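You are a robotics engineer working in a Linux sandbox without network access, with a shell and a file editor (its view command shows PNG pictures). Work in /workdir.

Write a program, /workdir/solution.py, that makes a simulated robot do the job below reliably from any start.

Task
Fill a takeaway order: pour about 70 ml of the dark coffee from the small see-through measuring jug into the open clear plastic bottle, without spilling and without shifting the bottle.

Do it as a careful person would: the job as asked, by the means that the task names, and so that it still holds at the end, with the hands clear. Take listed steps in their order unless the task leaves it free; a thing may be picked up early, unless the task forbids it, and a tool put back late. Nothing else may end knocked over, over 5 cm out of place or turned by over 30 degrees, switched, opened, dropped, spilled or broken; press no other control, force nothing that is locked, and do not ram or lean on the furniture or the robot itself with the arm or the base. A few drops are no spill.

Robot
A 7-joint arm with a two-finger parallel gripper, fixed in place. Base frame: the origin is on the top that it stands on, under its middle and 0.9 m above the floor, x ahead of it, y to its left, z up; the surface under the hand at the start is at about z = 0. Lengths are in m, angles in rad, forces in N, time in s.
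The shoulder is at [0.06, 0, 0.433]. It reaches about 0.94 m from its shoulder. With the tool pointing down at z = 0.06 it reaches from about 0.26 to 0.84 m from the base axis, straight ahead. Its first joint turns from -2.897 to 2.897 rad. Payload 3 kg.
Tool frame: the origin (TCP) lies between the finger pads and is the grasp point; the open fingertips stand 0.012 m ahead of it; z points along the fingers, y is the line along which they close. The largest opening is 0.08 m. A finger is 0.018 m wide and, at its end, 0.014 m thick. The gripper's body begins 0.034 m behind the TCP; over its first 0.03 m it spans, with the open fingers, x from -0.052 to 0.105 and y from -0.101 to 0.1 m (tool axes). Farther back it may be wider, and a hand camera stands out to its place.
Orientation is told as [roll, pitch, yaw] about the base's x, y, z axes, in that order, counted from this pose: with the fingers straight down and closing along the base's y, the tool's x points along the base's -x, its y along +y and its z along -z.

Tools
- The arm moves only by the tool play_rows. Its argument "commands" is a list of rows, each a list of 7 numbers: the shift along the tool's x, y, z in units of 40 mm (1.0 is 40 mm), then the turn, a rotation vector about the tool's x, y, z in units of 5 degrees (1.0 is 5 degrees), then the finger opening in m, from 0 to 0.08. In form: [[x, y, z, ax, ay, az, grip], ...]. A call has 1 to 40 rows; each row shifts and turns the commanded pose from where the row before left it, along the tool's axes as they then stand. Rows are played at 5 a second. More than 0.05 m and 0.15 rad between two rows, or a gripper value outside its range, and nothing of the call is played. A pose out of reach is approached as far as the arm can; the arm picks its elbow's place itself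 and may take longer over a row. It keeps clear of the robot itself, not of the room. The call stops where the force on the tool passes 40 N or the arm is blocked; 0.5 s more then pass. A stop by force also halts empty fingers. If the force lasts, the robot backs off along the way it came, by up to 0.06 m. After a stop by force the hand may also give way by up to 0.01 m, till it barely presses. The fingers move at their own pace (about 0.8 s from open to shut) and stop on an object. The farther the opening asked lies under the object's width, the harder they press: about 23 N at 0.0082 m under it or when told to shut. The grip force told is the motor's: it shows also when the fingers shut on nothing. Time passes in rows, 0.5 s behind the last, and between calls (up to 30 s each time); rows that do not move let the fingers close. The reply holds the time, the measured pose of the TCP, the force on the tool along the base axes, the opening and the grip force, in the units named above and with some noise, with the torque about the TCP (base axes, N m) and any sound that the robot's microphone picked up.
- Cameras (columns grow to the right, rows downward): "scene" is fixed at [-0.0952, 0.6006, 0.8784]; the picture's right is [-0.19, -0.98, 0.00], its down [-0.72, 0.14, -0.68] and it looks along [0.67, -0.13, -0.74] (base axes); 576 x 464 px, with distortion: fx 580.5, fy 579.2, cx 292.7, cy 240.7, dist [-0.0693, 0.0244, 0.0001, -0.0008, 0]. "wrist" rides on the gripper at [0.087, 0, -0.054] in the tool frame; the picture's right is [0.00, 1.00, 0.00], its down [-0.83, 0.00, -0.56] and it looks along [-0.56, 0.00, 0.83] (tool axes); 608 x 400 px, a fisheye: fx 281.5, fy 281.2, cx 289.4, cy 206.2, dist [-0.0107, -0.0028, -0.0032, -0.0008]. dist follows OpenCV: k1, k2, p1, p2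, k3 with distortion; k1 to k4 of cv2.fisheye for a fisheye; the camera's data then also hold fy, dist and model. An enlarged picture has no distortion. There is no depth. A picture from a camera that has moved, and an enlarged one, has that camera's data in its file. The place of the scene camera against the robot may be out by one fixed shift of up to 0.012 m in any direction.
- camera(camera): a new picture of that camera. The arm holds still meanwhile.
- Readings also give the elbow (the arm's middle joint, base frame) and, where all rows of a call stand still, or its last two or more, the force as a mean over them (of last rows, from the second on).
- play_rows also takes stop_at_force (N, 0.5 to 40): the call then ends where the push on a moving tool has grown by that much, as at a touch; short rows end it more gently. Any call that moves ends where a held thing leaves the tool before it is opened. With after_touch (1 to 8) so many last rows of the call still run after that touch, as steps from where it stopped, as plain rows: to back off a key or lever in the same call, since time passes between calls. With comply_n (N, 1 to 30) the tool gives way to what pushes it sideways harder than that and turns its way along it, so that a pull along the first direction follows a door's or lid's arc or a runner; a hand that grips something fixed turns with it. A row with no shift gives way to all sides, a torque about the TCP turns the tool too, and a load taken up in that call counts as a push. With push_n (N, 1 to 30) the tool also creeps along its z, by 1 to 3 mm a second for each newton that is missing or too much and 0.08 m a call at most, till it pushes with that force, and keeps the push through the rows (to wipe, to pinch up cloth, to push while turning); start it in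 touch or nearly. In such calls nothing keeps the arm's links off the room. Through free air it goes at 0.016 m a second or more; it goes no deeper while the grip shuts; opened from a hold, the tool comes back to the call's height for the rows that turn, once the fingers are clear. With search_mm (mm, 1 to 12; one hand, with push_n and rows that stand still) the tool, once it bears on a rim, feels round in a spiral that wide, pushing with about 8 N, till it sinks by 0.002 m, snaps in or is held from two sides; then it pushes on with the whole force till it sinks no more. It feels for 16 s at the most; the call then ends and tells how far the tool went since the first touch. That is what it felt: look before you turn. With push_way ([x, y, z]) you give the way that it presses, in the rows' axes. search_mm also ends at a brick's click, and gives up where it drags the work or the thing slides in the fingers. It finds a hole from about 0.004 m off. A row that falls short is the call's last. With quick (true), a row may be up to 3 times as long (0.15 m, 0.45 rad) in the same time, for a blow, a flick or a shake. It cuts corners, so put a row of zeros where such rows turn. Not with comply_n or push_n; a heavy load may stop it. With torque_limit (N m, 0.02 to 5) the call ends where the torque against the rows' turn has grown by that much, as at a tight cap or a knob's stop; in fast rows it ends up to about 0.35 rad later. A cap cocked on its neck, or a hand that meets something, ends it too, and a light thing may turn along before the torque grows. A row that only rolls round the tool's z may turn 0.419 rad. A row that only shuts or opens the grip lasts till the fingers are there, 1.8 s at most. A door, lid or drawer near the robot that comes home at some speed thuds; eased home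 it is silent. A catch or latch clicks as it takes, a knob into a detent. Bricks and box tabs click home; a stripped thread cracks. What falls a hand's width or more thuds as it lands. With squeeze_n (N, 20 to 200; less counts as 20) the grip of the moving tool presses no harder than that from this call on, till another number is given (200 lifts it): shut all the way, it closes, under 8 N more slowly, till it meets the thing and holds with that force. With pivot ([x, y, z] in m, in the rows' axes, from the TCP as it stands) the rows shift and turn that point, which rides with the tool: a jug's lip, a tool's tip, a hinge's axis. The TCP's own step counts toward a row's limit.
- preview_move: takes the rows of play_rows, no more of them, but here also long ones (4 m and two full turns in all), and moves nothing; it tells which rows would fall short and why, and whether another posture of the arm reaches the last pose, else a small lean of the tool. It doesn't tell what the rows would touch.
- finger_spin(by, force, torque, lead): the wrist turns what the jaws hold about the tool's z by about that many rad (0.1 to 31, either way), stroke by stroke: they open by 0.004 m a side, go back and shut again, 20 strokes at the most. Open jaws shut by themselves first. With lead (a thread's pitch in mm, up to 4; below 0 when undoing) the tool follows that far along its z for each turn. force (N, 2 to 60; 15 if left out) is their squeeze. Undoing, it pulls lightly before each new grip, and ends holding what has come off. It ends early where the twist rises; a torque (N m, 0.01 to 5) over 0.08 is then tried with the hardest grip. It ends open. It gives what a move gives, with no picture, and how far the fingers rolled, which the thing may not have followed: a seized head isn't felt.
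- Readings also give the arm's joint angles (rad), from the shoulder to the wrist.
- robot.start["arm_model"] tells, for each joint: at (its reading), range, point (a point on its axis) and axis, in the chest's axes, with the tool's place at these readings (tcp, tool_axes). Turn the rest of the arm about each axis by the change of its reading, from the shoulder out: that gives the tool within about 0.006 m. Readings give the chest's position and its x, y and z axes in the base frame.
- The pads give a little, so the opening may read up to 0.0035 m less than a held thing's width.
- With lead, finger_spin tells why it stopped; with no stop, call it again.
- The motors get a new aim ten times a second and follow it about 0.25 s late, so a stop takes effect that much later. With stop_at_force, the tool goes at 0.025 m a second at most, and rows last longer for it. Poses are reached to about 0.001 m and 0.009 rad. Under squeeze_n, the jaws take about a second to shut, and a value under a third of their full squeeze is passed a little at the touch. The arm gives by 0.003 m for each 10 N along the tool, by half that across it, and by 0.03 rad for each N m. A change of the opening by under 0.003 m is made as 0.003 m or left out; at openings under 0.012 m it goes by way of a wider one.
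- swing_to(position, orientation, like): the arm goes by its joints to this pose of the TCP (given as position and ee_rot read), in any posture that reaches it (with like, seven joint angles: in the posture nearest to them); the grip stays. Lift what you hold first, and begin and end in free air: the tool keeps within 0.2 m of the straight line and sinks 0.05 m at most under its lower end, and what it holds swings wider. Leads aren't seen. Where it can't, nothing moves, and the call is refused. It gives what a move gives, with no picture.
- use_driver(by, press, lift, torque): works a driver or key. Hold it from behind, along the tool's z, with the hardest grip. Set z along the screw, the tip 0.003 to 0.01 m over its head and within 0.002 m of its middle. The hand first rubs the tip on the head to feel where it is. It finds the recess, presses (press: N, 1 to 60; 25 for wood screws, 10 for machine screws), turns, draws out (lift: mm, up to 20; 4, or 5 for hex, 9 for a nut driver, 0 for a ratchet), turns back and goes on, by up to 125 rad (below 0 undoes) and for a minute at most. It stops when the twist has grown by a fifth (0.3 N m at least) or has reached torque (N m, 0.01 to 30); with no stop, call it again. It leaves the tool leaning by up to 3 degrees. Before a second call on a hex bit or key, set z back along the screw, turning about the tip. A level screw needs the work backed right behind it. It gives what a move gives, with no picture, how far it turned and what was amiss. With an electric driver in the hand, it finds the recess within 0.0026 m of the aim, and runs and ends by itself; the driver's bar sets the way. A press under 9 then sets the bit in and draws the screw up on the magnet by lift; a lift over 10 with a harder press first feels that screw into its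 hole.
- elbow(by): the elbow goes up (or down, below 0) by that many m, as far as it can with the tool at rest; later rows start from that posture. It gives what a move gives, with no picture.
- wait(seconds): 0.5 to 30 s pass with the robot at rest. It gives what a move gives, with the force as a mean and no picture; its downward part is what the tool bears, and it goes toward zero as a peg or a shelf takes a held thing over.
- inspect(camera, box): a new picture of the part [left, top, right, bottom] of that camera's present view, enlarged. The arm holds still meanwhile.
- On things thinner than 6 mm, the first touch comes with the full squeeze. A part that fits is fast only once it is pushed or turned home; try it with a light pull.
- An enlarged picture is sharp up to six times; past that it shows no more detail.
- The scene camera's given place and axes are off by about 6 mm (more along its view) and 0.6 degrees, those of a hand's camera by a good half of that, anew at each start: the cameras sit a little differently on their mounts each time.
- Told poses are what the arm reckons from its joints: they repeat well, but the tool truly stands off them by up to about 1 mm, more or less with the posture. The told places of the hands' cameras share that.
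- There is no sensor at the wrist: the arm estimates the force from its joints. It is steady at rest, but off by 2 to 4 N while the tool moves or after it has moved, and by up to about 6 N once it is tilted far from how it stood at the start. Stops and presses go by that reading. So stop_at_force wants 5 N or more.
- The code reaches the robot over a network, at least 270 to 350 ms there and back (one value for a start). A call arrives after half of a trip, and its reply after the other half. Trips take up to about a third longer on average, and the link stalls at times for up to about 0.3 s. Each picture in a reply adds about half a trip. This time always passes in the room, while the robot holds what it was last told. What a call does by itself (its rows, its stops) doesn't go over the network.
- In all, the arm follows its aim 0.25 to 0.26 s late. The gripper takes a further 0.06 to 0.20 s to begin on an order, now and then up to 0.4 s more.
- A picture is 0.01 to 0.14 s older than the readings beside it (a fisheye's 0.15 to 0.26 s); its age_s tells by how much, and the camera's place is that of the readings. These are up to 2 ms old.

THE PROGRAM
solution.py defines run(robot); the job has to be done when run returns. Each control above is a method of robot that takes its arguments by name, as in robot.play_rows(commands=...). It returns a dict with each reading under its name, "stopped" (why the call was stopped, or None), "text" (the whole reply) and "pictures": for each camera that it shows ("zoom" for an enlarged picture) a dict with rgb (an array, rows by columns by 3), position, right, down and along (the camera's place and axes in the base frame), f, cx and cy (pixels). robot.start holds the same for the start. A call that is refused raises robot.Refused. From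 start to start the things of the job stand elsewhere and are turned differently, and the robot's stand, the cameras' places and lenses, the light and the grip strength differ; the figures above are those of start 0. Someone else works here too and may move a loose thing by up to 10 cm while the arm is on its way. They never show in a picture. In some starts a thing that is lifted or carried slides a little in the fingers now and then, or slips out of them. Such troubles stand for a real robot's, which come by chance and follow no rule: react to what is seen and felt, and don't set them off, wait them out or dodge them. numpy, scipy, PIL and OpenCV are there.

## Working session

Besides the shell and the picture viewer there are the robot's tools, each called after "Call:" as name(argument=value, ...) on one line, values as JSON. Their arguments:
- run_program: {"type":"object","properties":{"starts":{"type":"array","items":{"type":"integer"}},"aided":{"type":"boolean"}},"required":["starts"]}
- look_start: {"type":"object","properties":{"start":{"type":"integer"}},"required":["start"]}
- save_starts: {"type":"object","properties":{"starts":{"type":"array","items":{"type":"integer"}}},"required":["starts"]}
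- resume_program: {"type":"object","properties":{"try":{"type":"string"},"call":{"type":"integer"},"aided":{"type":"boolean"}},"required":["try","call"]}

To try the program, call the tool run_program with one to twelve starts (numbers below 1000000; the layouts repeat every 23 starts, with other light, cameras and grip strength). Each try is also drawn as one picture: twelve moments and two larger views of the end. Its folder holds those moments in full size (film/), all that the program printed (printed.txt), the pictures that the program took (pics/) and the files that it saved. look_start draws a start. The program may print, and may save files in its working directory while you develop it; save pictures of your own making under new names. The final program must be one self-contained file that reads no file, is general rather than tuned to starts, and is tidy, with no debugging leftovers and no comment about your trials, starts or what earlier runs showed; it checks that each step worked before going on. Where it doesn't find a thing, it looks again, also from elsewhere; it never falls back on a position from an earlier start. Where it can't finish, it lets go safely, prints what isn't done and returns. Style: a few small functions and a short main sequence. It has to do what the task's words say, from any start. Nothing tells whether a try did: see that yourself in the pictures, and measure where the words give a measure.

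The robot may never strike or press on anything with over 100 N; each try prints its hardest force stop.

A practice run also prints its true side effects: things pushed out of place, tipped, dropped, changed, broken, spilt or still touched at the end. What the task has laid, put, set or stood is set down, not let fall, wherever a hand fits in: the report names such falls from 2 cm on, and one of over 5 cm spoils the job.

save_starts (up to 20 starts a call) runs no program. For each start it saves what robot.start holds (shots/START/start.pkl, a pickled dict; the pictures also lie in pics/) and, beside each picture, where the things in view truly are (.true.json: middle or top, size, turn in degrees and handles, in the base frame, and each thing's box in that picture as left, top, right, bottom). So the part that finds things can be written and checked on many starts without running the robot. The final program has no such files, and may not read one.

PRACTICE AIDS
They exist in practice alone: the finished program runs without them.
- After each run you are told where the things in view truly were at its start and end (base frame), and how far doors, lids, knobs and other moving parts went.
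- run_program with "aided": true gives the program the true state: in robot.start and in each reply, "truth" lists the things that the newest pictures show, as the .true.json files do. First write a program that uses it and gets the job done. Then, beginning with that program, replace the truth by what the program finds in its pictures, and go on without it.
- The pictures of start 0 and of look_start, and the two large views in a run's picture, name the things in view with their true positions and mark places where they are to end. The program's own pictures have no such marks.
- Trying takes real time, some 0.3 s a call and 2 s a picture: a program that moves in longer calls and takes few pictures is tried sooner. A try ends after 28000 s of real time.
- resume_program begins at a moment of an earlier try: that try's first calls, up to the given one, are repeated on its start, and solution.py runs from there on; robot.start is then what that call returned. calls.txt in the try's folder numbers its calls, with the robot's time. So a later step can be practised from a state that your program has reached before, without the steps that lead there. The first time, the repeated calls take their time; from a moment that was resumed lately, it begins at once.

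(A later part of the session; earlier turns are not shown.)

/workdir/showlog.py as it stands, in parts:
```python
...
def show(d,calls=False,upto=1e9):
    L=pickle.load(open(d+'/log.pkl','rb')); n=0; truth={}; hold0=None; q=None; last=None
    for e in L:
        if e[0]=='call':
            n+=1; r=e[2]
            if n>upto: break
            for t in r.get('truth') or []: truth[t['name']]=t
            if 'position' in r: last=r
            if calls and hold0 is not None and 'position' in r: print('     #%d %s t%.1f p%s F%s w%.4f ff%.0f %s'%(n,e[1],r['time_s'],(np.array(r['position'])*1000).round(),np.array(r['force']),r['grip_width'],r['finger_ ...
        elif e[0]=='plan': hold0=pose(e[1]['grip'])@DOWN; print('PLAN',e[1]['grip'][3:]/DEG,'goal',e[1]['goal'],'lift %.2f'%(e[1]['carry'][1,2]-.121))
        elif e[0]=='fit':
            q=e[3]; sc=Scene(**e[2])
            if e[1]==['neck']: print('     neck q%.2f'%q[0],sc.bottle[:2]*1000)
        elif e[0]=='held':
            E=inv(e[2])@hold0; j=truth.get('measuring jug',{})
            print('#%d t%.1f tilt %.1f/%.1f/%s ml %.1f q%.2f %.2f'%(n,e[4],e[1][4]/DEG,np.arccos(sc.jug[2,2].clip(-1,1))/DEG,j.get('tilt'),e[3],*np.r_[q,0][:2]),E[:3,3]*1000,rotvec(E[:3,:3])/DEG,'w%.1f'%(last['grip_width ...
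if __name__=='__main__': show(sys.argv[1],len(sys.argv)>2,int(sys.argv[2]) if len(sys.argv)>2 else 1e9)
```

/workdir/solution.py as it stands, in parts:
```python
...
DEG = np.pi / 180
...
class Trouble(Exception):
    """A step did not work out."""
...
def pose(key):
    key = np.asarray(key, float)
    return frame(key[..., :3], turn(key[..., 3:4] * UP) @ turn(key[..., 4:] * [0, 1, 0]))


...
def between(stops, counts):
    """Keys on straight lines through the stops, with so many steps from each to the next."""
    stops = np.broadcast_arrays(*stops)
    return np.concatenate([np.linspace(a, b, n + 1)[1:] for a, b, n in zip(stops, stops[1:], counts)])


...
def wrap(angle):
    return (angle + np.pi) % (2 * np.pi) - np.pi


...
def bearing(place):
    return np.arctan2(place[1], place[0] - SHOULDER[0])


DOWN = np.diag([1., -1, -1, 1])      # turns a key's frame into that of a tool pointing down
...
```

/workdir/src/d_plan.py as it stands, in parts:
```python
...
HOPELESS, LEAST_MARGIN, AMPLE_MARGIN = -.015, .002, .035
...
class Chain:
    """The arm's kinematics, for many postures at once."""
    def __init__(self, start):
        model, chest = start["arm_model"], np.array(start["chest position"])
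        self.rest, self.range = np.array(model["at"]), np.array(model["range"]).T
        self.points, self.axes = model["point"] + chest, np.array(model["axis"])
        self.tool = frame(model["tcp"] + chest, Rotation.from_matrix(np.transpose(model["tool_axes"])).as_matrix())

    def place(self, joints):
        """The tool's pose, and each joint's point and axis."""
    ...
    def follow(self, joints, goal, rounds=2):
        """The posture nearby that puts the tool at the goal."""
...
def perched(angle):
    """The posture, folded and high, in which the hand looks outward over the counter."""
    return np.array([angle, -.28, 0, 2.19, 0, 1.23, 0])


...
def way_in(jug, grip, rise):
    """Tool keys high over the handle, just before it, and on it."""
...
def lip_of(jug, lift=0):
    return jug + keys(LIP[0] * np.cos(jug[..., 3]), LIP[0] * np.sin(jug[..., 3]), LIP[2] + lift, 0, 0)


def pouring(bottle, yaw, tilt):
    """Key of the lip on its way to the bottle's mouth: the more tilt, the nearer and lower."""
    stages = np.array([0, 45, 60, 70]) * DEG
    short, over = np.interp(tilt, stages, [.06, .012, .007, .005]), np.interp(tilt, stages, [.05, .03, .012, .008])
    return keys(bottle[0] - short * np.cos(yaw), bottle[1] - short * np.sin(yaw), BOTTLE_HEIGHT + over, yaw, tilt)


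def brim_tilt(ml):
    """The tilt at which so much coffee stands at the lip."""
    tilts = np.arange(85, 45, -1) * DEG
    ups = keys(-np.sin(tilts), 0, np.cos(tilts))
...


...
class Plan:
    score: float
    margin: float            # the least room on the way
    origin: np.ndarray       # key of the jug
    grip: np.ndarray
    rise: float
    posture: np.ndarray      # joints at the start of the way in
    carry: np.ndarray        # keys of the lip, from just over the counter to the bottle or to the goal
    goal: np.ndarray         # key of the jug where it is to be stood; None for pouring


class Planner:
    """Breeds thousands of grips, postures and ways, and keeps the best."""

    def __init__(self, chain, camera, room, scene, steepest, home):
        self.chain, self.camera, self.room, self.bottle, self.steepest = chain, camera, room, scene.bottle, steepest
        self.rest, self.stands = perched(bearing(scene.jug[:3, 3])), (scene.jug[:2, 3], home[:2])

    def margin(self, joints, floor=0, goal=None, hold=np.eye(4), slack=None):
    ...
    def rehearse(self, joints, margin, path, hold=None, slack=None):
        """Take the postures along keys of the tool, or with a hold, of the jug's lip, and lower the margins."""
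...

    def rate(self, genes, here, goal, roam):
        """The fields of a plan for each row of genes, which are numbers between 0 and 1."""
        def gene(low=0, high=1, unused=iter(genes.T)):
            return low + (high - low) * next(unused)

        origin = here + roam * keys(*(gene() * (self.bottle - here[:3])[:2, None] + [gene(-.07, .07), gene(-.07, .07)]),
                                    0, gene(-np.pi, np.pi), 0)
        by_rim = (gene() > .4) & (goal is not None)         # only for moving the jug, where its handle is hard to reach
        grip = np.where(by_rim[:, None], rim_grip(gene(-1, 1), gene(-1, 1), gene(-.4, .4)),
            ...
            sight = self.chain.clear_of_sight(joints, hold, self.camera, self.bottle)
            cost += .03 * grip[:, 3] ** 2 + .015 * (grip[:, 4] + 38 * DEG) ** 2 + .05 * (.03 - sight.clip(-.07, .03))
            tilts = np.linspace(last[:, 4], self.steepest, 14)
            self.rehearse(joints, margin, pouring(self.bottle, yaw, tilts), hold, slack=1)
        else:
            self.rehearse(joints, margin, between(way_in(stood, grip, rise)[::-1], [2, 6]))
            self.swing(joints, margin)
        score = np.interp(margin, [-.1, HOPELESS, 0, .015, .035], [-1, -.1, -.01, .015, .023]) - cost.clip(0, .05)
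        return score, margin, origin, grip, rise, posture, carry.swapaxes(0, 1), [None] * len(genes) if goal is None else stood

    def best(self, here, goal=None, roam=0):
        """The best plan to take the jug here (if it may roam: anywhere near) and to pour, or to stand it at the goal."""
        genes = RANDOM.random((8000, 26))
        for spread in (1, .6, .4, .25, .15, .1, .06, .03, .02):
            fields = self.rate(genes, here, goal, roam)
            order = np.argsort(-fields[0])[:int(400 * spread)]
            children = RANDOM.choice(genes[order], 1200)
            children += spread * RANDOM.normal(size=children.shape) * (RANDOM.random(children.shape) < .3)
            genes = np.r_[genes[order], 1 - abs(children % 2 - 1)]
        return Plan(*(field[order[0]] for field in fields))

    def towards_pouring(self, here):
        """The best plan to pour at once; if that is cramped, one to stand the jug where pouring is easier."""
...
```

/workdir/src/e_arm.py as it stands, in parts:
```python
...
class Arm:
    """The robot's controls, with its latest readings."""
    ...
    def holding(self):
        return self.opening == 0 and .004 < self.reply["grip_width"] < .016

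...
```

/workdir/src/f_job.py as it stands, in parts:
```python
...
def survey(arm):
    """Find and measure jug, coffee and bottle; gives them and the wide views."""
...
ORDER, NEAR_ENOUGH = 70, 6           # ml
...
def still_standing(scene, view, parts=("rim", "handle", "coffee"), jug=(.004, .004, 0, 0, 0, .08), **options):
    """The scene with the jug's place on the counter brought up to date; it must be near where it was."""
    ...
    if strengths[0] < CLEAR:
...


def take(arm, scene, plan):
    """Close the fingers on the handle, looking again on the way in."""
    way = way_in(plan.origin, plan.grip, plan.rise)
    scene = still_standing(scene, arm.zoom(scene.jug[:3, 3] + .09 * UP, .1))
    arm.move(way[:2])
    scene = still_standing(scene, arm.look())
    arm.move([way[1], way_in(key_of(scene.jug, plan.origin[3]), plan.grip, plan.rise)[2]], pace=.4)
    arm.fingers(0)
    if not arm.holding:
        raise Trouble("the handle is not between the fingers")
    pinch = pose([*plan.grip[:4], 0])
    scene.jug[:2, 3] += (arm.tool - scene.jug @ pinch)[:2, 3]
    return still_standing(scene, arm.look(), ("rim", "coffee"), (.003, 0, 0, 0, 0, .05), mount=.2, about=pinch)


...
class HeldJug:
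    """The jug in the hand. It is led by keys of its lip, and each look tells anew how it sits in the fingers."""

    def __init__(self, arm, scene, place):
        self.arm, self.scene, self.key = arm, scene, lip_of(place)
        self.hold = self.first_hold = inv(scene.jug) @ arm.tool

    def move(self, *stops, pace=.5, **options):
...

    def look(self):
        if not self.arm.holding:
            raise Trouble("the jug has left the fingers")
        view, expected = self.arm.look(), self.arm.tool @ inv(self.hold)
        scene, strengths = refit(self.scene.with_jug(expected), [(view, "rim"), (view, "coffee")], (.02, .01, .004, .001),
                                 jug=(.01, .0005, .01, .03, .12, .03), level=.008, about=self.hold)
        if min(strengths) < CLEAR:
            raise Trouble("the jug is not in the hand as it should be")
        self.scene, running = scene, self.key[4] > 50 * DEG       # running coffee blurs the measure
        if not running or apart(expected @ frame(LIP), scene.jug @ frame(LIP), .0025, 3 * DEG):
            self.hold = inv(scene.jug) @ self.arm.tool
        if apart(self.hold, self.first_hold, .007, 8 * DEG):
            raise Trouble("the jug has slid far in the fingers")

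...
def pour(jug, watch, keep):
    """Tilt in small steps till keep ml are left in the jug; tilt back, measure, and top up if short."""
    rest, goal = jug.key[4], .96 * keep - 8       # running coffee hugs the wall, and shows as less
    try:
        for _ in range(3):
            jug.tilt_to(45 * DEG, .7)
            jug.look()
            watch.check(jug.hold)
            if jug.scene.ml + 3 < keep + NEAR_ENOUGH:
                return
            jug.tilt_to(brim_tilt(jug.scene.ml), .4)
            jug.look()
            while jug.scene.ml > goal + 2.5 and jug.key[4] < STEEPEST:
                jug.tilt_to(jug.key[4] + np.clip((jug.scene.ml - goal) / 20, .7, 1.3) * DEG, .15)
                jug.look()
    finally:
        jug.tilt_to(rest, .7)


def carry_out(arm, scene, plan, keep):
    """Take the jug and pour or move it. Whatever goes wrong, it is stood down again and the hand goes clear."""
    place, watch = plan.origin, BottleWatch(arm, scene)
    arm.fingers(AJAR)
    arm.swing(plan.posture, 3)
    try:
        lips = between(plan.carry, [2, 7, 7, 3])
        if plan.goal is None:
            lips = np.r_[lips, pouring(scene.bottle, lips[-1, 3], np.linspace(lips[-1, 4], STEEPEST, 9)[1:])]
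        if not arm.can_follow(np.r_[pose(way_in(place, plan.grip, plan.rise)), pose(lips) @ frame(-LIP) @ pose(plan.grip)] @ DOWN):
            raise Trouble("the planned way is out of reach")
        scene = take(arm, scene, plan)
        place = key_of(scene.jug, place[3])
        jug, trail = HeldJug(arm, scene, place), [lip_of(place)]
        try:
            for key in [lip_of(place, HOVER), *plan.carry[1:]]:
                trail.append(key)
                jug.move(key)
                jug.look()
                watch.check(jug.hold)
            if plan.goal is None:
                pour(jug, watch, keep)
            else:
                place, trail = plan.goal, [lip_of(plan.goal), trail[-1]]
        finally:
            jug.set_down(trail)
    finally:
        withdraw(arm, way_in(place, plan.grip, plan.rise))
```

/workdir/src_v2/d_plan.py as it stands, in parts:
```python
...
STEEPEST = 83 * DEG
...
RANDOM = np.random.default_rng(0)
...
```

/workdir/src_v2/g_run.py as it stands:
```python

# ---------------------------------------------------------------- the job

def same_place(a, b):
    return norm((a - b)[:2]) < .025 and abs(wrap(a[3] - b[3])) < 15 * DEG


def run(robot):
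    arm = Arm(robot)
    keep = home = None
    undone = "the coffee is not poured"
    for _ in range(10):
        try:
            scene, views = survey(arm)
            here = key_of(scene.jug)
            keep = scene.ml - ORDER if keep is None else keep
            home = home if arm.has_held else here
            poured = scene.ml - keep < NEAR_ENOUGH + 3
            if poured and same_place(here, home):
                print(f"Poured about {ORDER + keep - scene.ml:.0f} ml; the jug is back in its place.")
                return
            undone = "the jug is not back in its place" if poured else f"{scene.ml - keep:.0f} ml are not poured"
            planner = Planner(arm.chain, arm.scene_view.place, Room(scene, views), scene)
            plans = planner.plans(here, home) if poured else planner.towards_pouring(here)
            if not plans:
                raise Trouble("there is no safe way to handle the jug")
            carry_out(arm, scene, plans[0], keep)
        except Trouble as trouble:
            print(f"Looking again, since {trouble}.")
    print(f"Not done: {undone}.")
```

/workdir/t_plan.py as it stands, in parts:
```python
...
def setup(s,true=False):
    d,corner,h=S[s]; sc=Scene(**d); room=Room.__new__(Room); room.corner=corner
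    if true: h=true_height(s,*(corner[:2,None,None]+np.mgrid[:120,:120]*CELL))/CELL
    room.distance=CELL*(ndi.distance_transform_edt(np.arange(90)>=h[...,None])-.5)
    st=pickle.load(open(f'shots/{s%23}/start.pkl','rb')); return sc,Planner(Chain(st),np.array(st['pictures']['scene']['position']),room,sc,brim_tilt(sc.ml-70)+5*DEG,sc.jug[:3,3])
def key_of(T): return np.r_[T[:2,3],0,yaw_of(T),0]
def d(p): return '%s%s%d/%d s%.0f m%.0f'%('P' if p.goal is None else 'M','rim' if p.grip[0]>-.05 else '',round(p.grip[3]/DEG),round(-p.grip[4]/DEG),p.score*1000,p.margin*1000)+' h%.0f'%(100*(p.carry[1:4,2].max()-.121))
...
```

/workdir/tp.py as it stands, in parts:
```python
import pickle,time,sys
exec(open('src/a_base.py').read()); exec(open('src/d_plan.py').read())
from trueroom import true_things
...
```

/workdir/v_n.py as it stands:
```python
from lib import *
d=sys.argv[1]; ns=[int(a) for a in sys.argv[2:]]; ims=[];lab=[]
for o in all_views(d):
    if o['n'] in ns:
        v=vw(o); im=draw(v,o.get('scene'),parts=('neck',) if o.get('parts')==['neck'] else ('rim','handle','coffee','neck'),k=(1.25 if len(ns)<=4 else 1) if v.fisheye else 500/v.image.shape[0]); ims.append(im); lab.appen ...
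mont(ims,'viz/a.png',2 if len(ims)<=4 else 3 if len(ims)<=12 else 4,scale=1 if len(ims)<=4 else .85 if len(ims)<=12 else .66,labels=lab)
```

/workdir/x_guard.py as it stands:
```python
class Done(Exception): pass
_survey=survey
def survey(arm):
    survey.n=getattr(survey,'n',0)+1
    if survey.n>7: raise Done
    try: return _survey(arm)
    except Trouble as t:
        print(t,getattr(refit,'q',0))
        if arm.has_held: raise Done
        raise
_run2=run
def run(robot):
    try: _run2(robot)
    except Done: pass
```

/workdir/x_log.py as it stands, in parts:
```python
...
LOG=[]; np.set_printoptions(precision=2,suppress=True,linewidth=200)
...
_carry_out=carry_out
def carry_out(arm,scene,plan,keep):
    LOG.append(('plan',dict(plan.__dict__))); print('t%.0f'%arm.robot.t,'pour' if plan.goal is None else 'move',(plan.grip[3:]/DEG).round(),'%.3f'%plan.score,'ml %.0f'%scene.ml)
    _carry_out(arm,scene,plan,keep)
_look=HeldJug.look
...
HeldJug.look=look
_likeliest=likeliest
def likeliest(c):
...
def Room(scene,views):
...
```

```bash
cd /workdir; python - <<'EOF'
p='src/d_plan.py'; s=open(p).read()
s=s.replace('''    def __init__(self, chain, camera, room, scene, steepest, home):
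        self.chain, self.camera, self.room, self.bottle, self.steepest = chain, camera, room, scene.bottle, steepest
        self.rest, self.stands = perched(bearing(scene.jug[:3, 3])), (scene.jug[:2, 3], home[:2])
''','''    def __init__(self, chain, camera):
        self.chain, self.camera, self.winners = chain, camera, np.zeros((0, 26))

    def brief(self, room, scene, home, keep):
        self.room, self.bottle, self.steepest = room, scene.bottle, brim_tilt(keep) + 5 * DEG
        self.rest, self.stands = perched(bearing(scene.jug[:3, 3])), (scene.jug[:2, 3], home[:2])
''')
s=s.replace('''    def rate(self, genes, here, goal, roam):''','''    def has_room(self, joints, hold, stops):
        """Whether the jug's lip can go through these keys, from this posture and with the jug held so."""
        margin, path = np.array([AMPLE_MARGIN]), between(stops, [6] * len(stops))
        self.rehearse(np.array([joints]), margin, path[:, None], hold[None], slack=1)
        return margin[0] > -.008

    def rate(self, genes, here, goal, roam):''')
s=s.replace('''        genes = RANDOM.random((8000, 26))
''','''        genes = np.r_[self.winners, RANDOM.random((8000, 26))]
''')
s=s.replace('''        return Plan(*(field[order[0]] for field in fields))''','''        self.winners = np.r_[self.winners, genes[:10]]
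        return Plan(*(field[order[0]] for field in fields))''')
open(p,'w').write(s)

p='src/e_arm.py'; s=open(p).read()
s=s.replace(".004 < self.reply[\"grip_width\"]",".002 < self.reply[\"grip_width\"]")
open(p,'w').write(s)

p='src/f_job.py'; s=open(p).read()
s=s.replace('''    """Close the fingers on the handle, looking again on the way in."""''','''    """Close the fingers on the jug, looking again on the way in."""''')
s=s.replace('''the handle is not between the fingers''','''the jug is not between the fingers''')
s=s.replace('''    return still_standing(scene, arm.look(), ("rim", "coffee"), (.003, 0, 0, 0, 0, .05), mount=.2, about=pinch)''',
'''    roll = .04 if plan.by_rim else 0        # the jug's wall slopes
    return still_standing(scene, arm.look(), ("rim", "coffee"), (.003, 0, 0, roll, 0, .05), mount=.2, about=pinch)''')
s=s.replace('''    def __init__(self, arm, scene, place):
        self.arm, self.scene, self.key = arm, scene, lip_of(place)
''','''    def __init__(self, arm, planner, scene, place):
        self.arm, self.planner, self.scene, self.key = arm, planner, scene, lip_of(place)
''')
s=s.replace('''    def look(self):
        if not self.arm.holding:''','''    def check_way(self, *stops):
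        if not self.planner.has_room(self.arm.reply["joint angles"], self.hold, [self.key, *stops]):
            raise Trouble("there is no room to go on, as the jug now sits in the fingers")

    def look(self):
        if not self.arm.holding:''')
s=s.replace('''    rest, goal = jug.key[4], .96 * keep - 8       # running coffee hugs the wall, and shows as less
''','''    rest, steepest = jug.key[4], jug.planner.steepest
    goal = .96 * keep - 8                   # running coffee hugs the wall, and shows as less
    jug.check_way(*pouring(jug.scene.bottle, jug.key[3], np.linspace(rest, steepest, 6)[1:]))
''')
s=s.replace("jug.key[4] < STEEPEST","jug.key[4] < steepest")
s=s.replace("def carry_out(arm, scene, plan, keep):","def carry_out(arm, planner, scene, plan, keep):")
s=s.replace("np.linspace(lips[-1, 4], STEEPEST, 9)","np.linspace(lips[-1, 4], planner.steepest, 9)")
s=s.replace("HeldJug(arm, scene, place)","HeldJug(arm, planner, scene, place)")
s=s.replace('''                trail.append(key)
                jug.move(key)''','''                jug.check_way(key)
                trail.append(key)
                jug.move(key)''')
open(p,'w').write(s)

p='src/d_plan.py'; s=open(p).read()
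s=s.replace('''    grip: np.ndarray
''','''    grip: np.ndarray         # key of the tool in the jug's frame
    by_rim: bool
''')
s=s.replace("return score, margin, origin, grip, rise,","return score, margin, origin, grip, by_rim, rise,")
open(p,'w').write(s)

open('src/g_run.py','w').write('''

# ---------------------------------------------------------------- the job

def same_place(a, b):
    return norm((a - b)[:2]) < .025 and abs(wrap(a[3] - b[3])) < 15 * DEG


def run(robot):
    arm = Arm(robot)
    planner = Planner(arm.chain, arm.scene_view.place)
    keep = home = None
    undone = "the coffee is not poured"
    for _ in range(12):
        try:
            scene, views = survey(arm)
            here = key_of(scene.jug)
            keep = scene.ml - ORDER if keep is None else keep
            home = home if arm.has_held else here
            poured = scene.ml - keep < NEAR_ENOUGH + 3
            if poured and same_place(here, home):
                print(f"Poured about {ORDER + keep - scene.ml:.0f} ml; the jug is back in its place.")
                return
            undone = "the jug is not back in its place" if poured else f"{scene.ml - keep:.0f} ml are not poured"
            planner.brief(Room(scene, views), scene, home, keep)
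            plan = planner.best(here, home) if poured else planner.towards_pouring(here)
            if plan.margin < LEAST_MARGIN:
                raise Trouble("there is no safe way to handle the jug")
            carry_out(arm, planner, scene, plan, keep)
        except Trouble as trouble:
            print(f"Looking again, since {trouble}.")
    print(f"Not done: {undone}.")
''')

p='x_log.py'; s=open(p).read()
s=s.replace('''def carry_out(arm,scene,plan,keep):
    LOG.append(('plan',dict(plan.__dict__))); print('t%.0f'%arm.robot.t,'pour' if plan.goal is None else 'move',(plan.grip[3:]/DEG).round(),'%.3f'%plan.score,'ml %.0f'%scene.ml)
    _carry_out(arm,scene,plan,keep)''','''def carry_out(arm,planner,scene,plan,keep):
    LOG.append(('plan',dict(plan.__dict__))); print('t%.0f'%arm.robot.t,'pour' if plan.goal is None else 'move','rim'*int(plan.by_rim),(plan.grip[3:]/DEG).round(),'s%.0f m%.0f'%(1000*plan.score,1000*plan.margin),'ml %.0f'%scene.ml)
    _carry_out(arm,planner,scene,plan,keep)''')
s=s.replace("_likeliest=likeliest","""_has_room=Planner.has_room
def has_room(self,joints,hold,stops):
    margin, path = np.array([AMPLE_MARGIN]), between(stops, [6] * len(stops))
    self.rehearse(np.array([joints]), margin, path[:, None], hold[None], slack=1); LOG.append(('way',margin[0]))
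    return _has_room(self,joints,hold,stops)
Planner.has_room=has_room
_likeliest=likeliest""")
open(p,'w').write(s)
p='showlog.py'; s=open(p).read()
s=s.replace("        elif e[0]=='fit':","        elif e[0]=='way': print('     way m%.0f'%(1000*e[1]),end='')\n        elif e[0]=='fit':")
s=s.replace("print('     neck q%.2f'%q[0],sc.bottle[:2]*1000)","print('     neck q%.2f'%q[0],sc.bottle[:2]*1000,end='')")
s=s.replace("print('#%d t%.1f tilt","print('\\n#%d t%.1f tilt").replace("if j else '')\n","if j else '',end='')\n").replace("print('PLAN'","print('\\nPLAN'")
open(p,'w').write(s)
p='t_plan.py'; s=open(p).read()
s=s.replace("return sc,Planner(Chain(st),np.array(st['pictures']['scene']['position']),room,sc,brim_tilt(sc.ml-70)+5*DEG,sc.jug[:3,3])","pl=Planner(Chain(st),np.array(st['pictures']['scene']['position'])); pl.brief(room,sc,sc.jug[:3,3],sc.ml-70); return sc,pl")
open(p,'w').write(s)
EOF
cat > t_room.py <<'EOF'
from t_plan import *
sc,pl=setup(46); here=key_of(sc.jug); p=pl.best(here); print(d(p)); hold=pose(p.grip)@DOWN; j=p.posture[None]
for k in way_in(here,p.grip,p.rise): j=pl.chain.follow(j,pose(k)[None]@DOWN,10)
t=time.time(); print(pl.has_room(j[0],hold,[lip_of(here),*p.carry]),time.time()-t)
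EOF
OMP_NUM_THREADS=1 python t_room.py; ./mk.sh x_log.py x_guard.py; python -m pyflakes solution.py 2>/dev/null | head
```

```text
P22/49 s11 m24 h2
True 0.027617454528808594
995 solution.py
```

Call:
run_program(starts=[210])

```text
start 210: the program ran to its end; ended at 625 s after 316 calls; force stops 0; side effects: none; picture: runs/025_start210/film.png
truly, at the start (base frame, m): measuring jug middle [0.469, 0.433, 0.061], turned -128.0 degrees; takeaway bottle middle [0.216, 0.604, 0.084], turned 180.0 degrees; waffle iron lid middle [0.361, 0.132, 0.227], turned to -0.0 degrees (shut 0.0, open 86.0); waffle heat dial middle [0.182, 0.231, 0.064], turned to 0.0 degrees (shut 0.0, open 210.0); pastry brush middle [0.587, 0.193, 0.319], turned 12.0 degrees; steel dish middle [0.552, 0.152, 0.3], turned -90.0 degrees; butter lump middle [0.547, 0.129, 0.31], turned -90.0 degrees
truly, at the end (base frame, m): measuring jug middle [0.464, 0.444, 0.061], turned -118.0 degrees; takeaway bottle middle [0.216, 0.604, 0.084], turned 180.0 degrees; pastry brush middle [0.587, 0.193, 0.319], turned 12.0 degrees; steel dish middle [0.552, 0.152, 0.3], turned -90.0 degrees; butter lump middle [0.547, 0.129, 0.31], turned -90.0 degrees; waffle iron lid middle [0.361, 0.132, 0.227], turned to -0.0 degrees (shut 0.0, open 86.0)
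truly, parts that move: waffle iron lid turns from 0 (shut) to 86 (open) degrees: -0 at the start, -0 to -0 on the way, -0 at the end; waffle heat dial turns from 0 (shut) to 210 (open) degrees: 0 at the start, 0 to 0 on the way, 0 at the end; blender hood turns from 0 (shut) to 98 (open) degrees: -0 at the start, -0 to -0 on the way, -0 at the end
t33 move rim [173.  -0.] s15 m35 ml 110
Looking again, since the jug is not in the hand as it should be.
t130 move rim [218.  -0.] s15 m35 ml 110
Looking again, since the jug is not in the hand as it should be.
t222 move rim [219.  -0.] s15 m35 ml 110
Looking again, since the jug is not in the hand as it should be.
t344 move rim [216.  -0.] s15 m35 ml 110
Looking again, since the jug is not in the hand as it should be.
t466 pour  [  0. -13.] s7 m14 ml 110
Poured about 68 ml; the jug is back in its place.
```

```bash
cd /workdir; python showlog.py runs/025_start210 | cut -c1-170
```

```text
PLAN [173.  -0.] goal [0.3 0.5 0.  4.2 0. ] lift 0.02
     neck q0.77 [219.9 605.9]     way m35
#35 t78.1 tilt 0.0/3.3/None ml 110.6 q0.67 0.39 [-0.5  0.   2.8] [-2.5  0.4 -0. ] w3.2 dJ 
#36 t78.1 tilt 0.0/3.3/None ml 110.6 q0.67 0.39 [-0.5  0.   2.8] [-2.5  0.4 -0. ] w3.2 dJ 
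PLAN [218.1  -0.1] goal [ 0.4  0.4  0.  -2.1  0. ] lift 0.02
     neck q0.77 [219.9 605.9]     way m35
#80 t173.9 tilt 0.0/2.8/None ml 102.5 q0.63 0.40 [-0.9  0.   2. ] [-1.6  0.1 -0.6] w3.9 dJ 
#81 t173.9 tilt 0.0/3.3/None ml 102.5 q0.64 0.39 [-0.9  0.   2. ] [-1.6  0.1 -0.6] w3.9 dJ 
PLAN [218.9  -0.1] goal [ 0.4  0.4  0.  -2.1  0. ] lift 0.02
     neck q0.77 [219.9 605.9]     way m35
#125 t265.7 tilt 0.0/2.8/None ml 111.2 q0.64 0.44 [-0.5 -0.   1.3] [-3.9 -0.3 -0.2] w4.1 dJ      neck q0.77 [219.9 605.9]     way m35
#128 t268.4 tilt 0.0/1.0/None ml 116.4 q0.67 0.45 [0.9 1.3 0.6] [-4.6  0.6 -0.5] w4.1 dJ      neck q0.77 [219.9 605.9]     way m28
#132 t279.5 tilt 0.0/2.0/None ml 116.4 q0.64 0.27 [0.9 1.3 0.6] [-4.6  0.6 -0.5] w3.5 dJ 
#133 t279.5 tilt 0.0/0.6/None ml 116.4 q0.70 0.25 [0.9 1.3 0.6] [-4.6  0.6 -0.5] w3.5 dJ 
#136 t290.7 tilt 0.0/0.9/None ml 116.4 q0.67 0.40 [0.9 1.3 0.6] [-4.6  0.6 -0.5] w3.2 dJ 
#138 t292.8 tilt 0.0/0.7/None ml 117.1 q0.67 0.41 [0.6 1.5 1.2] [-4.7  1.4 -0.5] w3.2 dJ 
PLAN [216.5  -0.1] goal [ 0.4  0.4  0.  -2.   0. ] lift 0.02
     neck q0.77 [219.9 605.9]     way m35
#182 t390.6 tilt 0.0/2.8/None ml 113.6 q0.65 0.43 [1.6 0.6 0.9] [-4.4  0.4 -1.4] w3.7 dJ      neck q0.77 [219.9 605.9]     way m35
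#185 t393.4 tilt 0.0/0.2/None ml 116.2 q0.67 0.41 [1.3 0.1 1.1] [-4.3  0.4 -1.4] w3.5 dJ      neck q0.77 [219.9 605.9]     way m29
#189 t404.5 tilt 0.0/1.2/None ml 116.2 q0.68 0.31 [1.3 0.1 1.1] [-4.3  0.4 -1.4] w3.2 dJ 
#190 t404.5 tilt 0.0/1.1/None ml 116.2 q0.68 0.30 [1.3 0.1 1.1] [-4.3  0.4 -1.4] w3.2 dJ 
#193 t415.7 tilt 0.0/0.1/None ml 117.1 q0.66 0.41 [1.4 0.8 0.8] [-4.6  0.5 -1.4] w3.2 dJ 
#195 t417.9 tilt 0.0/0.3/None ml 116.6 q0.66 0.41 [1.4 0.5 1.1] [-4.5  0.4 -1.4] w3.2 dJ 
PLAN [  0.  -13.3] goal None lift 0.02
     neck q0.77 [219.9 605.9]     way m21
#239 t493.6 tilt 0.0/0.8/None ml 111.1 q0.60 0.93 [-0.6  0.   1. ] [0.6 0.6 0.6] w9.9 dJ      neck q0.77 [219.9 605.9]     way m23
#242 t496.3 tilt 0.0/0.1/None ml 111.1 q0.60 0.93 [-0.7  0.   1.7] [0.5 0.4 0.7] w9.9 dJ      neck q0.77 [219.9 605.9]     way m35
#245 t502.1 tilt 0.8/0.3/None ml 111.2 q0.62 0.93 [-1.3  0.   1.8] [0.4 0.9 0.6] w9.9 dJ      neck q0.77 [219.9 605.9]     way m35
#248 t509.6 tilt 0.3/1.3/None ml 110.6 q0.66 0.93 [-1.2  0.   1. ] [-0.   0.3  0.4] w9.9 dJ      neck q0.74 [219.9 605.9]     way m35
#251 t513.3 tilt 1.0/1.0/None ml 108.7 q0.64 0.93 [-0.8  0.   1. ] [0.  0.2 0.5] w9.9 dJ      neck q0.76 [219.9 605.9]     way m17
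#254 t520.2 tilt 45.0/45.3/None ml 106.1 q0.71 0.92 [-0.   0.   0.1] [-0.2 -0.5  0.3] w9.9 dJ      neck q0.75 [219.9 605.9]
#257 t526.1 tilt 64.5/64.7/None ml 93.5 q0.71 0.92 [-0.   0.   0.1] [-0.2 -0.5  0.3] w9.9 dJ 
#259 t528.7 tilt 65.8/64.6/None ml 96.8 q0.70 0.92 [-0.   0.   0.1] [-0.2 -0.5  0.3] w9.9 dJ 
#261 t531.3 tilt 67.1/65.9/None ml 95.8 q0.70 0.92 [-0.   0.   0.1] [-0.2 -0.5  0.3] w9.9 dJ 
#263 t533.9 tilt 68.4/67.7/None ml 90.8 q0.70 0.92 [-0.   0.   0.1] [-0.2 -0.5  0.3] w9.9 dJ 
#265 t536.5 tilt 69.7/66.5/None ml 87.2 q0.70 0.91 [-2.6 -0.   3.5] [0.4 2.6 0.4] w9.7 dJ 
#267 t539.3 tilt 71.0/72.0/None ml 63.2 q0.69 0.91 [-2.6 -0.   3.5] [0.4 2.6 0.4] w9.7 dJ 
#269 t541.9 tilt 72.3/74.8/None ml 43.0 q0.68 0.92 [-2.6 -0.   3.5] [0.4 2.6 0.4] w9.7 dJ 
#271 t544.1 tilt 73.0/74.9/None ml 37.9 q0.68 0.92 [-2.6 -0.   3.5] [0.4 2.6 0.4] w9.7 dJ 
#273 t546.4 tilt 73.7/76.3/None ml 31.1 q0.69 0.91 [-0.9  0.1  0.3] [-0.1  0.2 -0.1] w9.7 dJ 
#275 t551.4 tilt 45.0/45.2/None ml 36.3 q0.71 0.92 [-0.5  0.1  0.8] [-0.   0.2 -0.2] w9.7 dJ      neck q0.74 [219.9 605.9]
#278 t558.3 tilt 1.0/0.7/None ml 39.7 q0.63 0.93 [-0.9  0.1  1.1] [0.  0.3 0.3] w9.7 dJ 
#280 t561.3 tilt 0.3/0.4/None ml 39.7 q0.65 0.93 [-0.5  0.2  1.1] [0.1 0.2 0.5] w9.7 dJ 
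#282 t568.3 tilt 0.8/0.4/None ml 40.4 q0.61 0.93 [-0.9  0.2  1.4] [0.3 0.4 0.7] w9.7 dJ 
#284 t573.9 tilt 0.0/0.6/None ml 41.2 q0.60 0.93 [-0.6  0.2  1.4] [0.4 0.1 0.5] w9.7 dJ 
#286 t576.2 tilt 0.0/0.3/None ml 40.6 q0.60 0.93 [-0.8  0.1  1.1] [0.4 0.1 0.4] w9.7 dJ 
```

View /workdir/runs/025_start210/film.png

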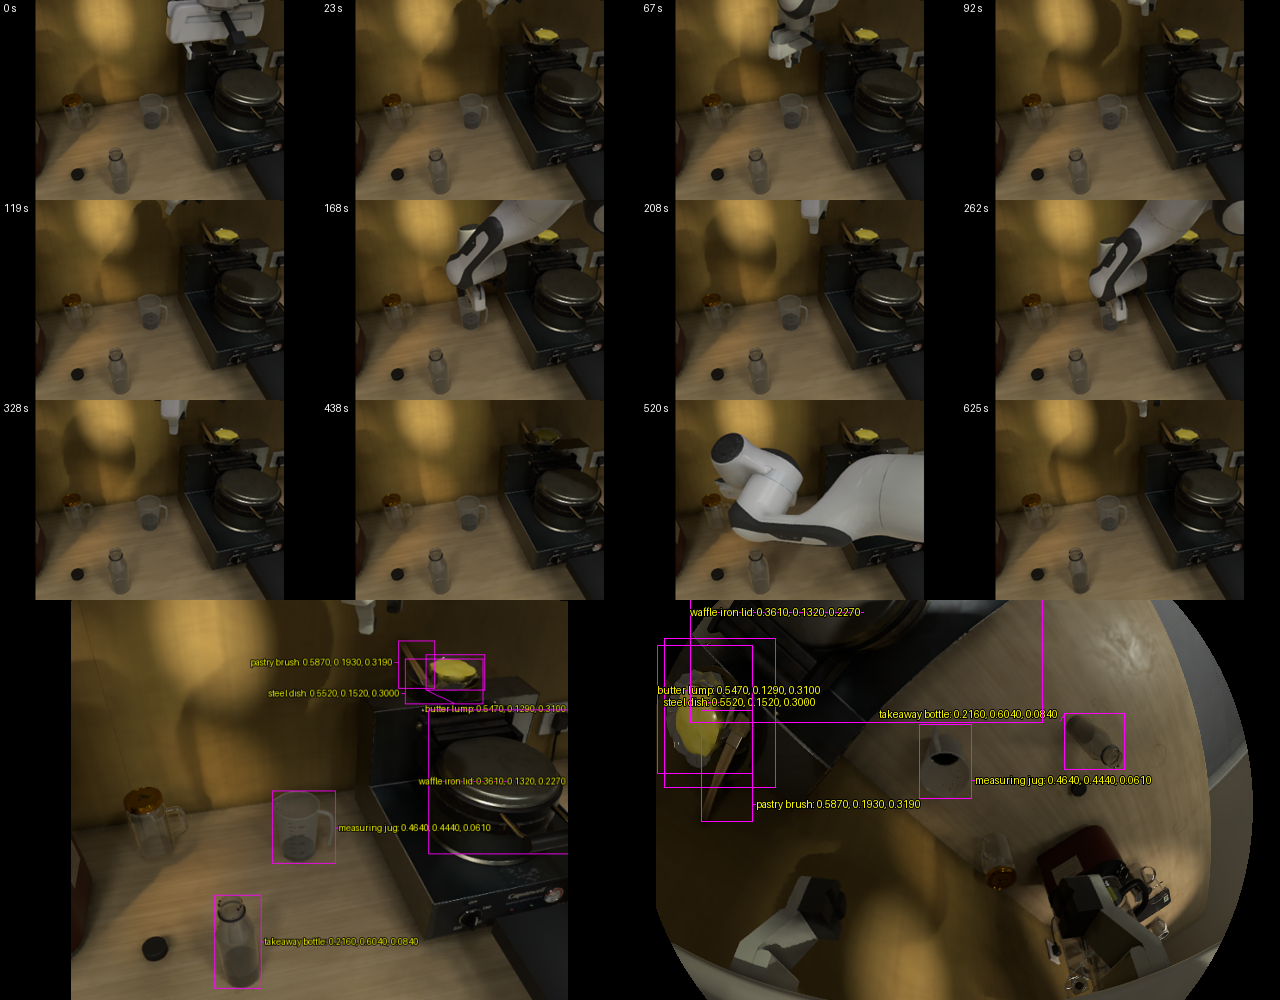

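```bash
cd /workdir; python v_n.py runs/025_start210 33 35 80 128 132 189 265 267 269
```

```text
(no output)
```

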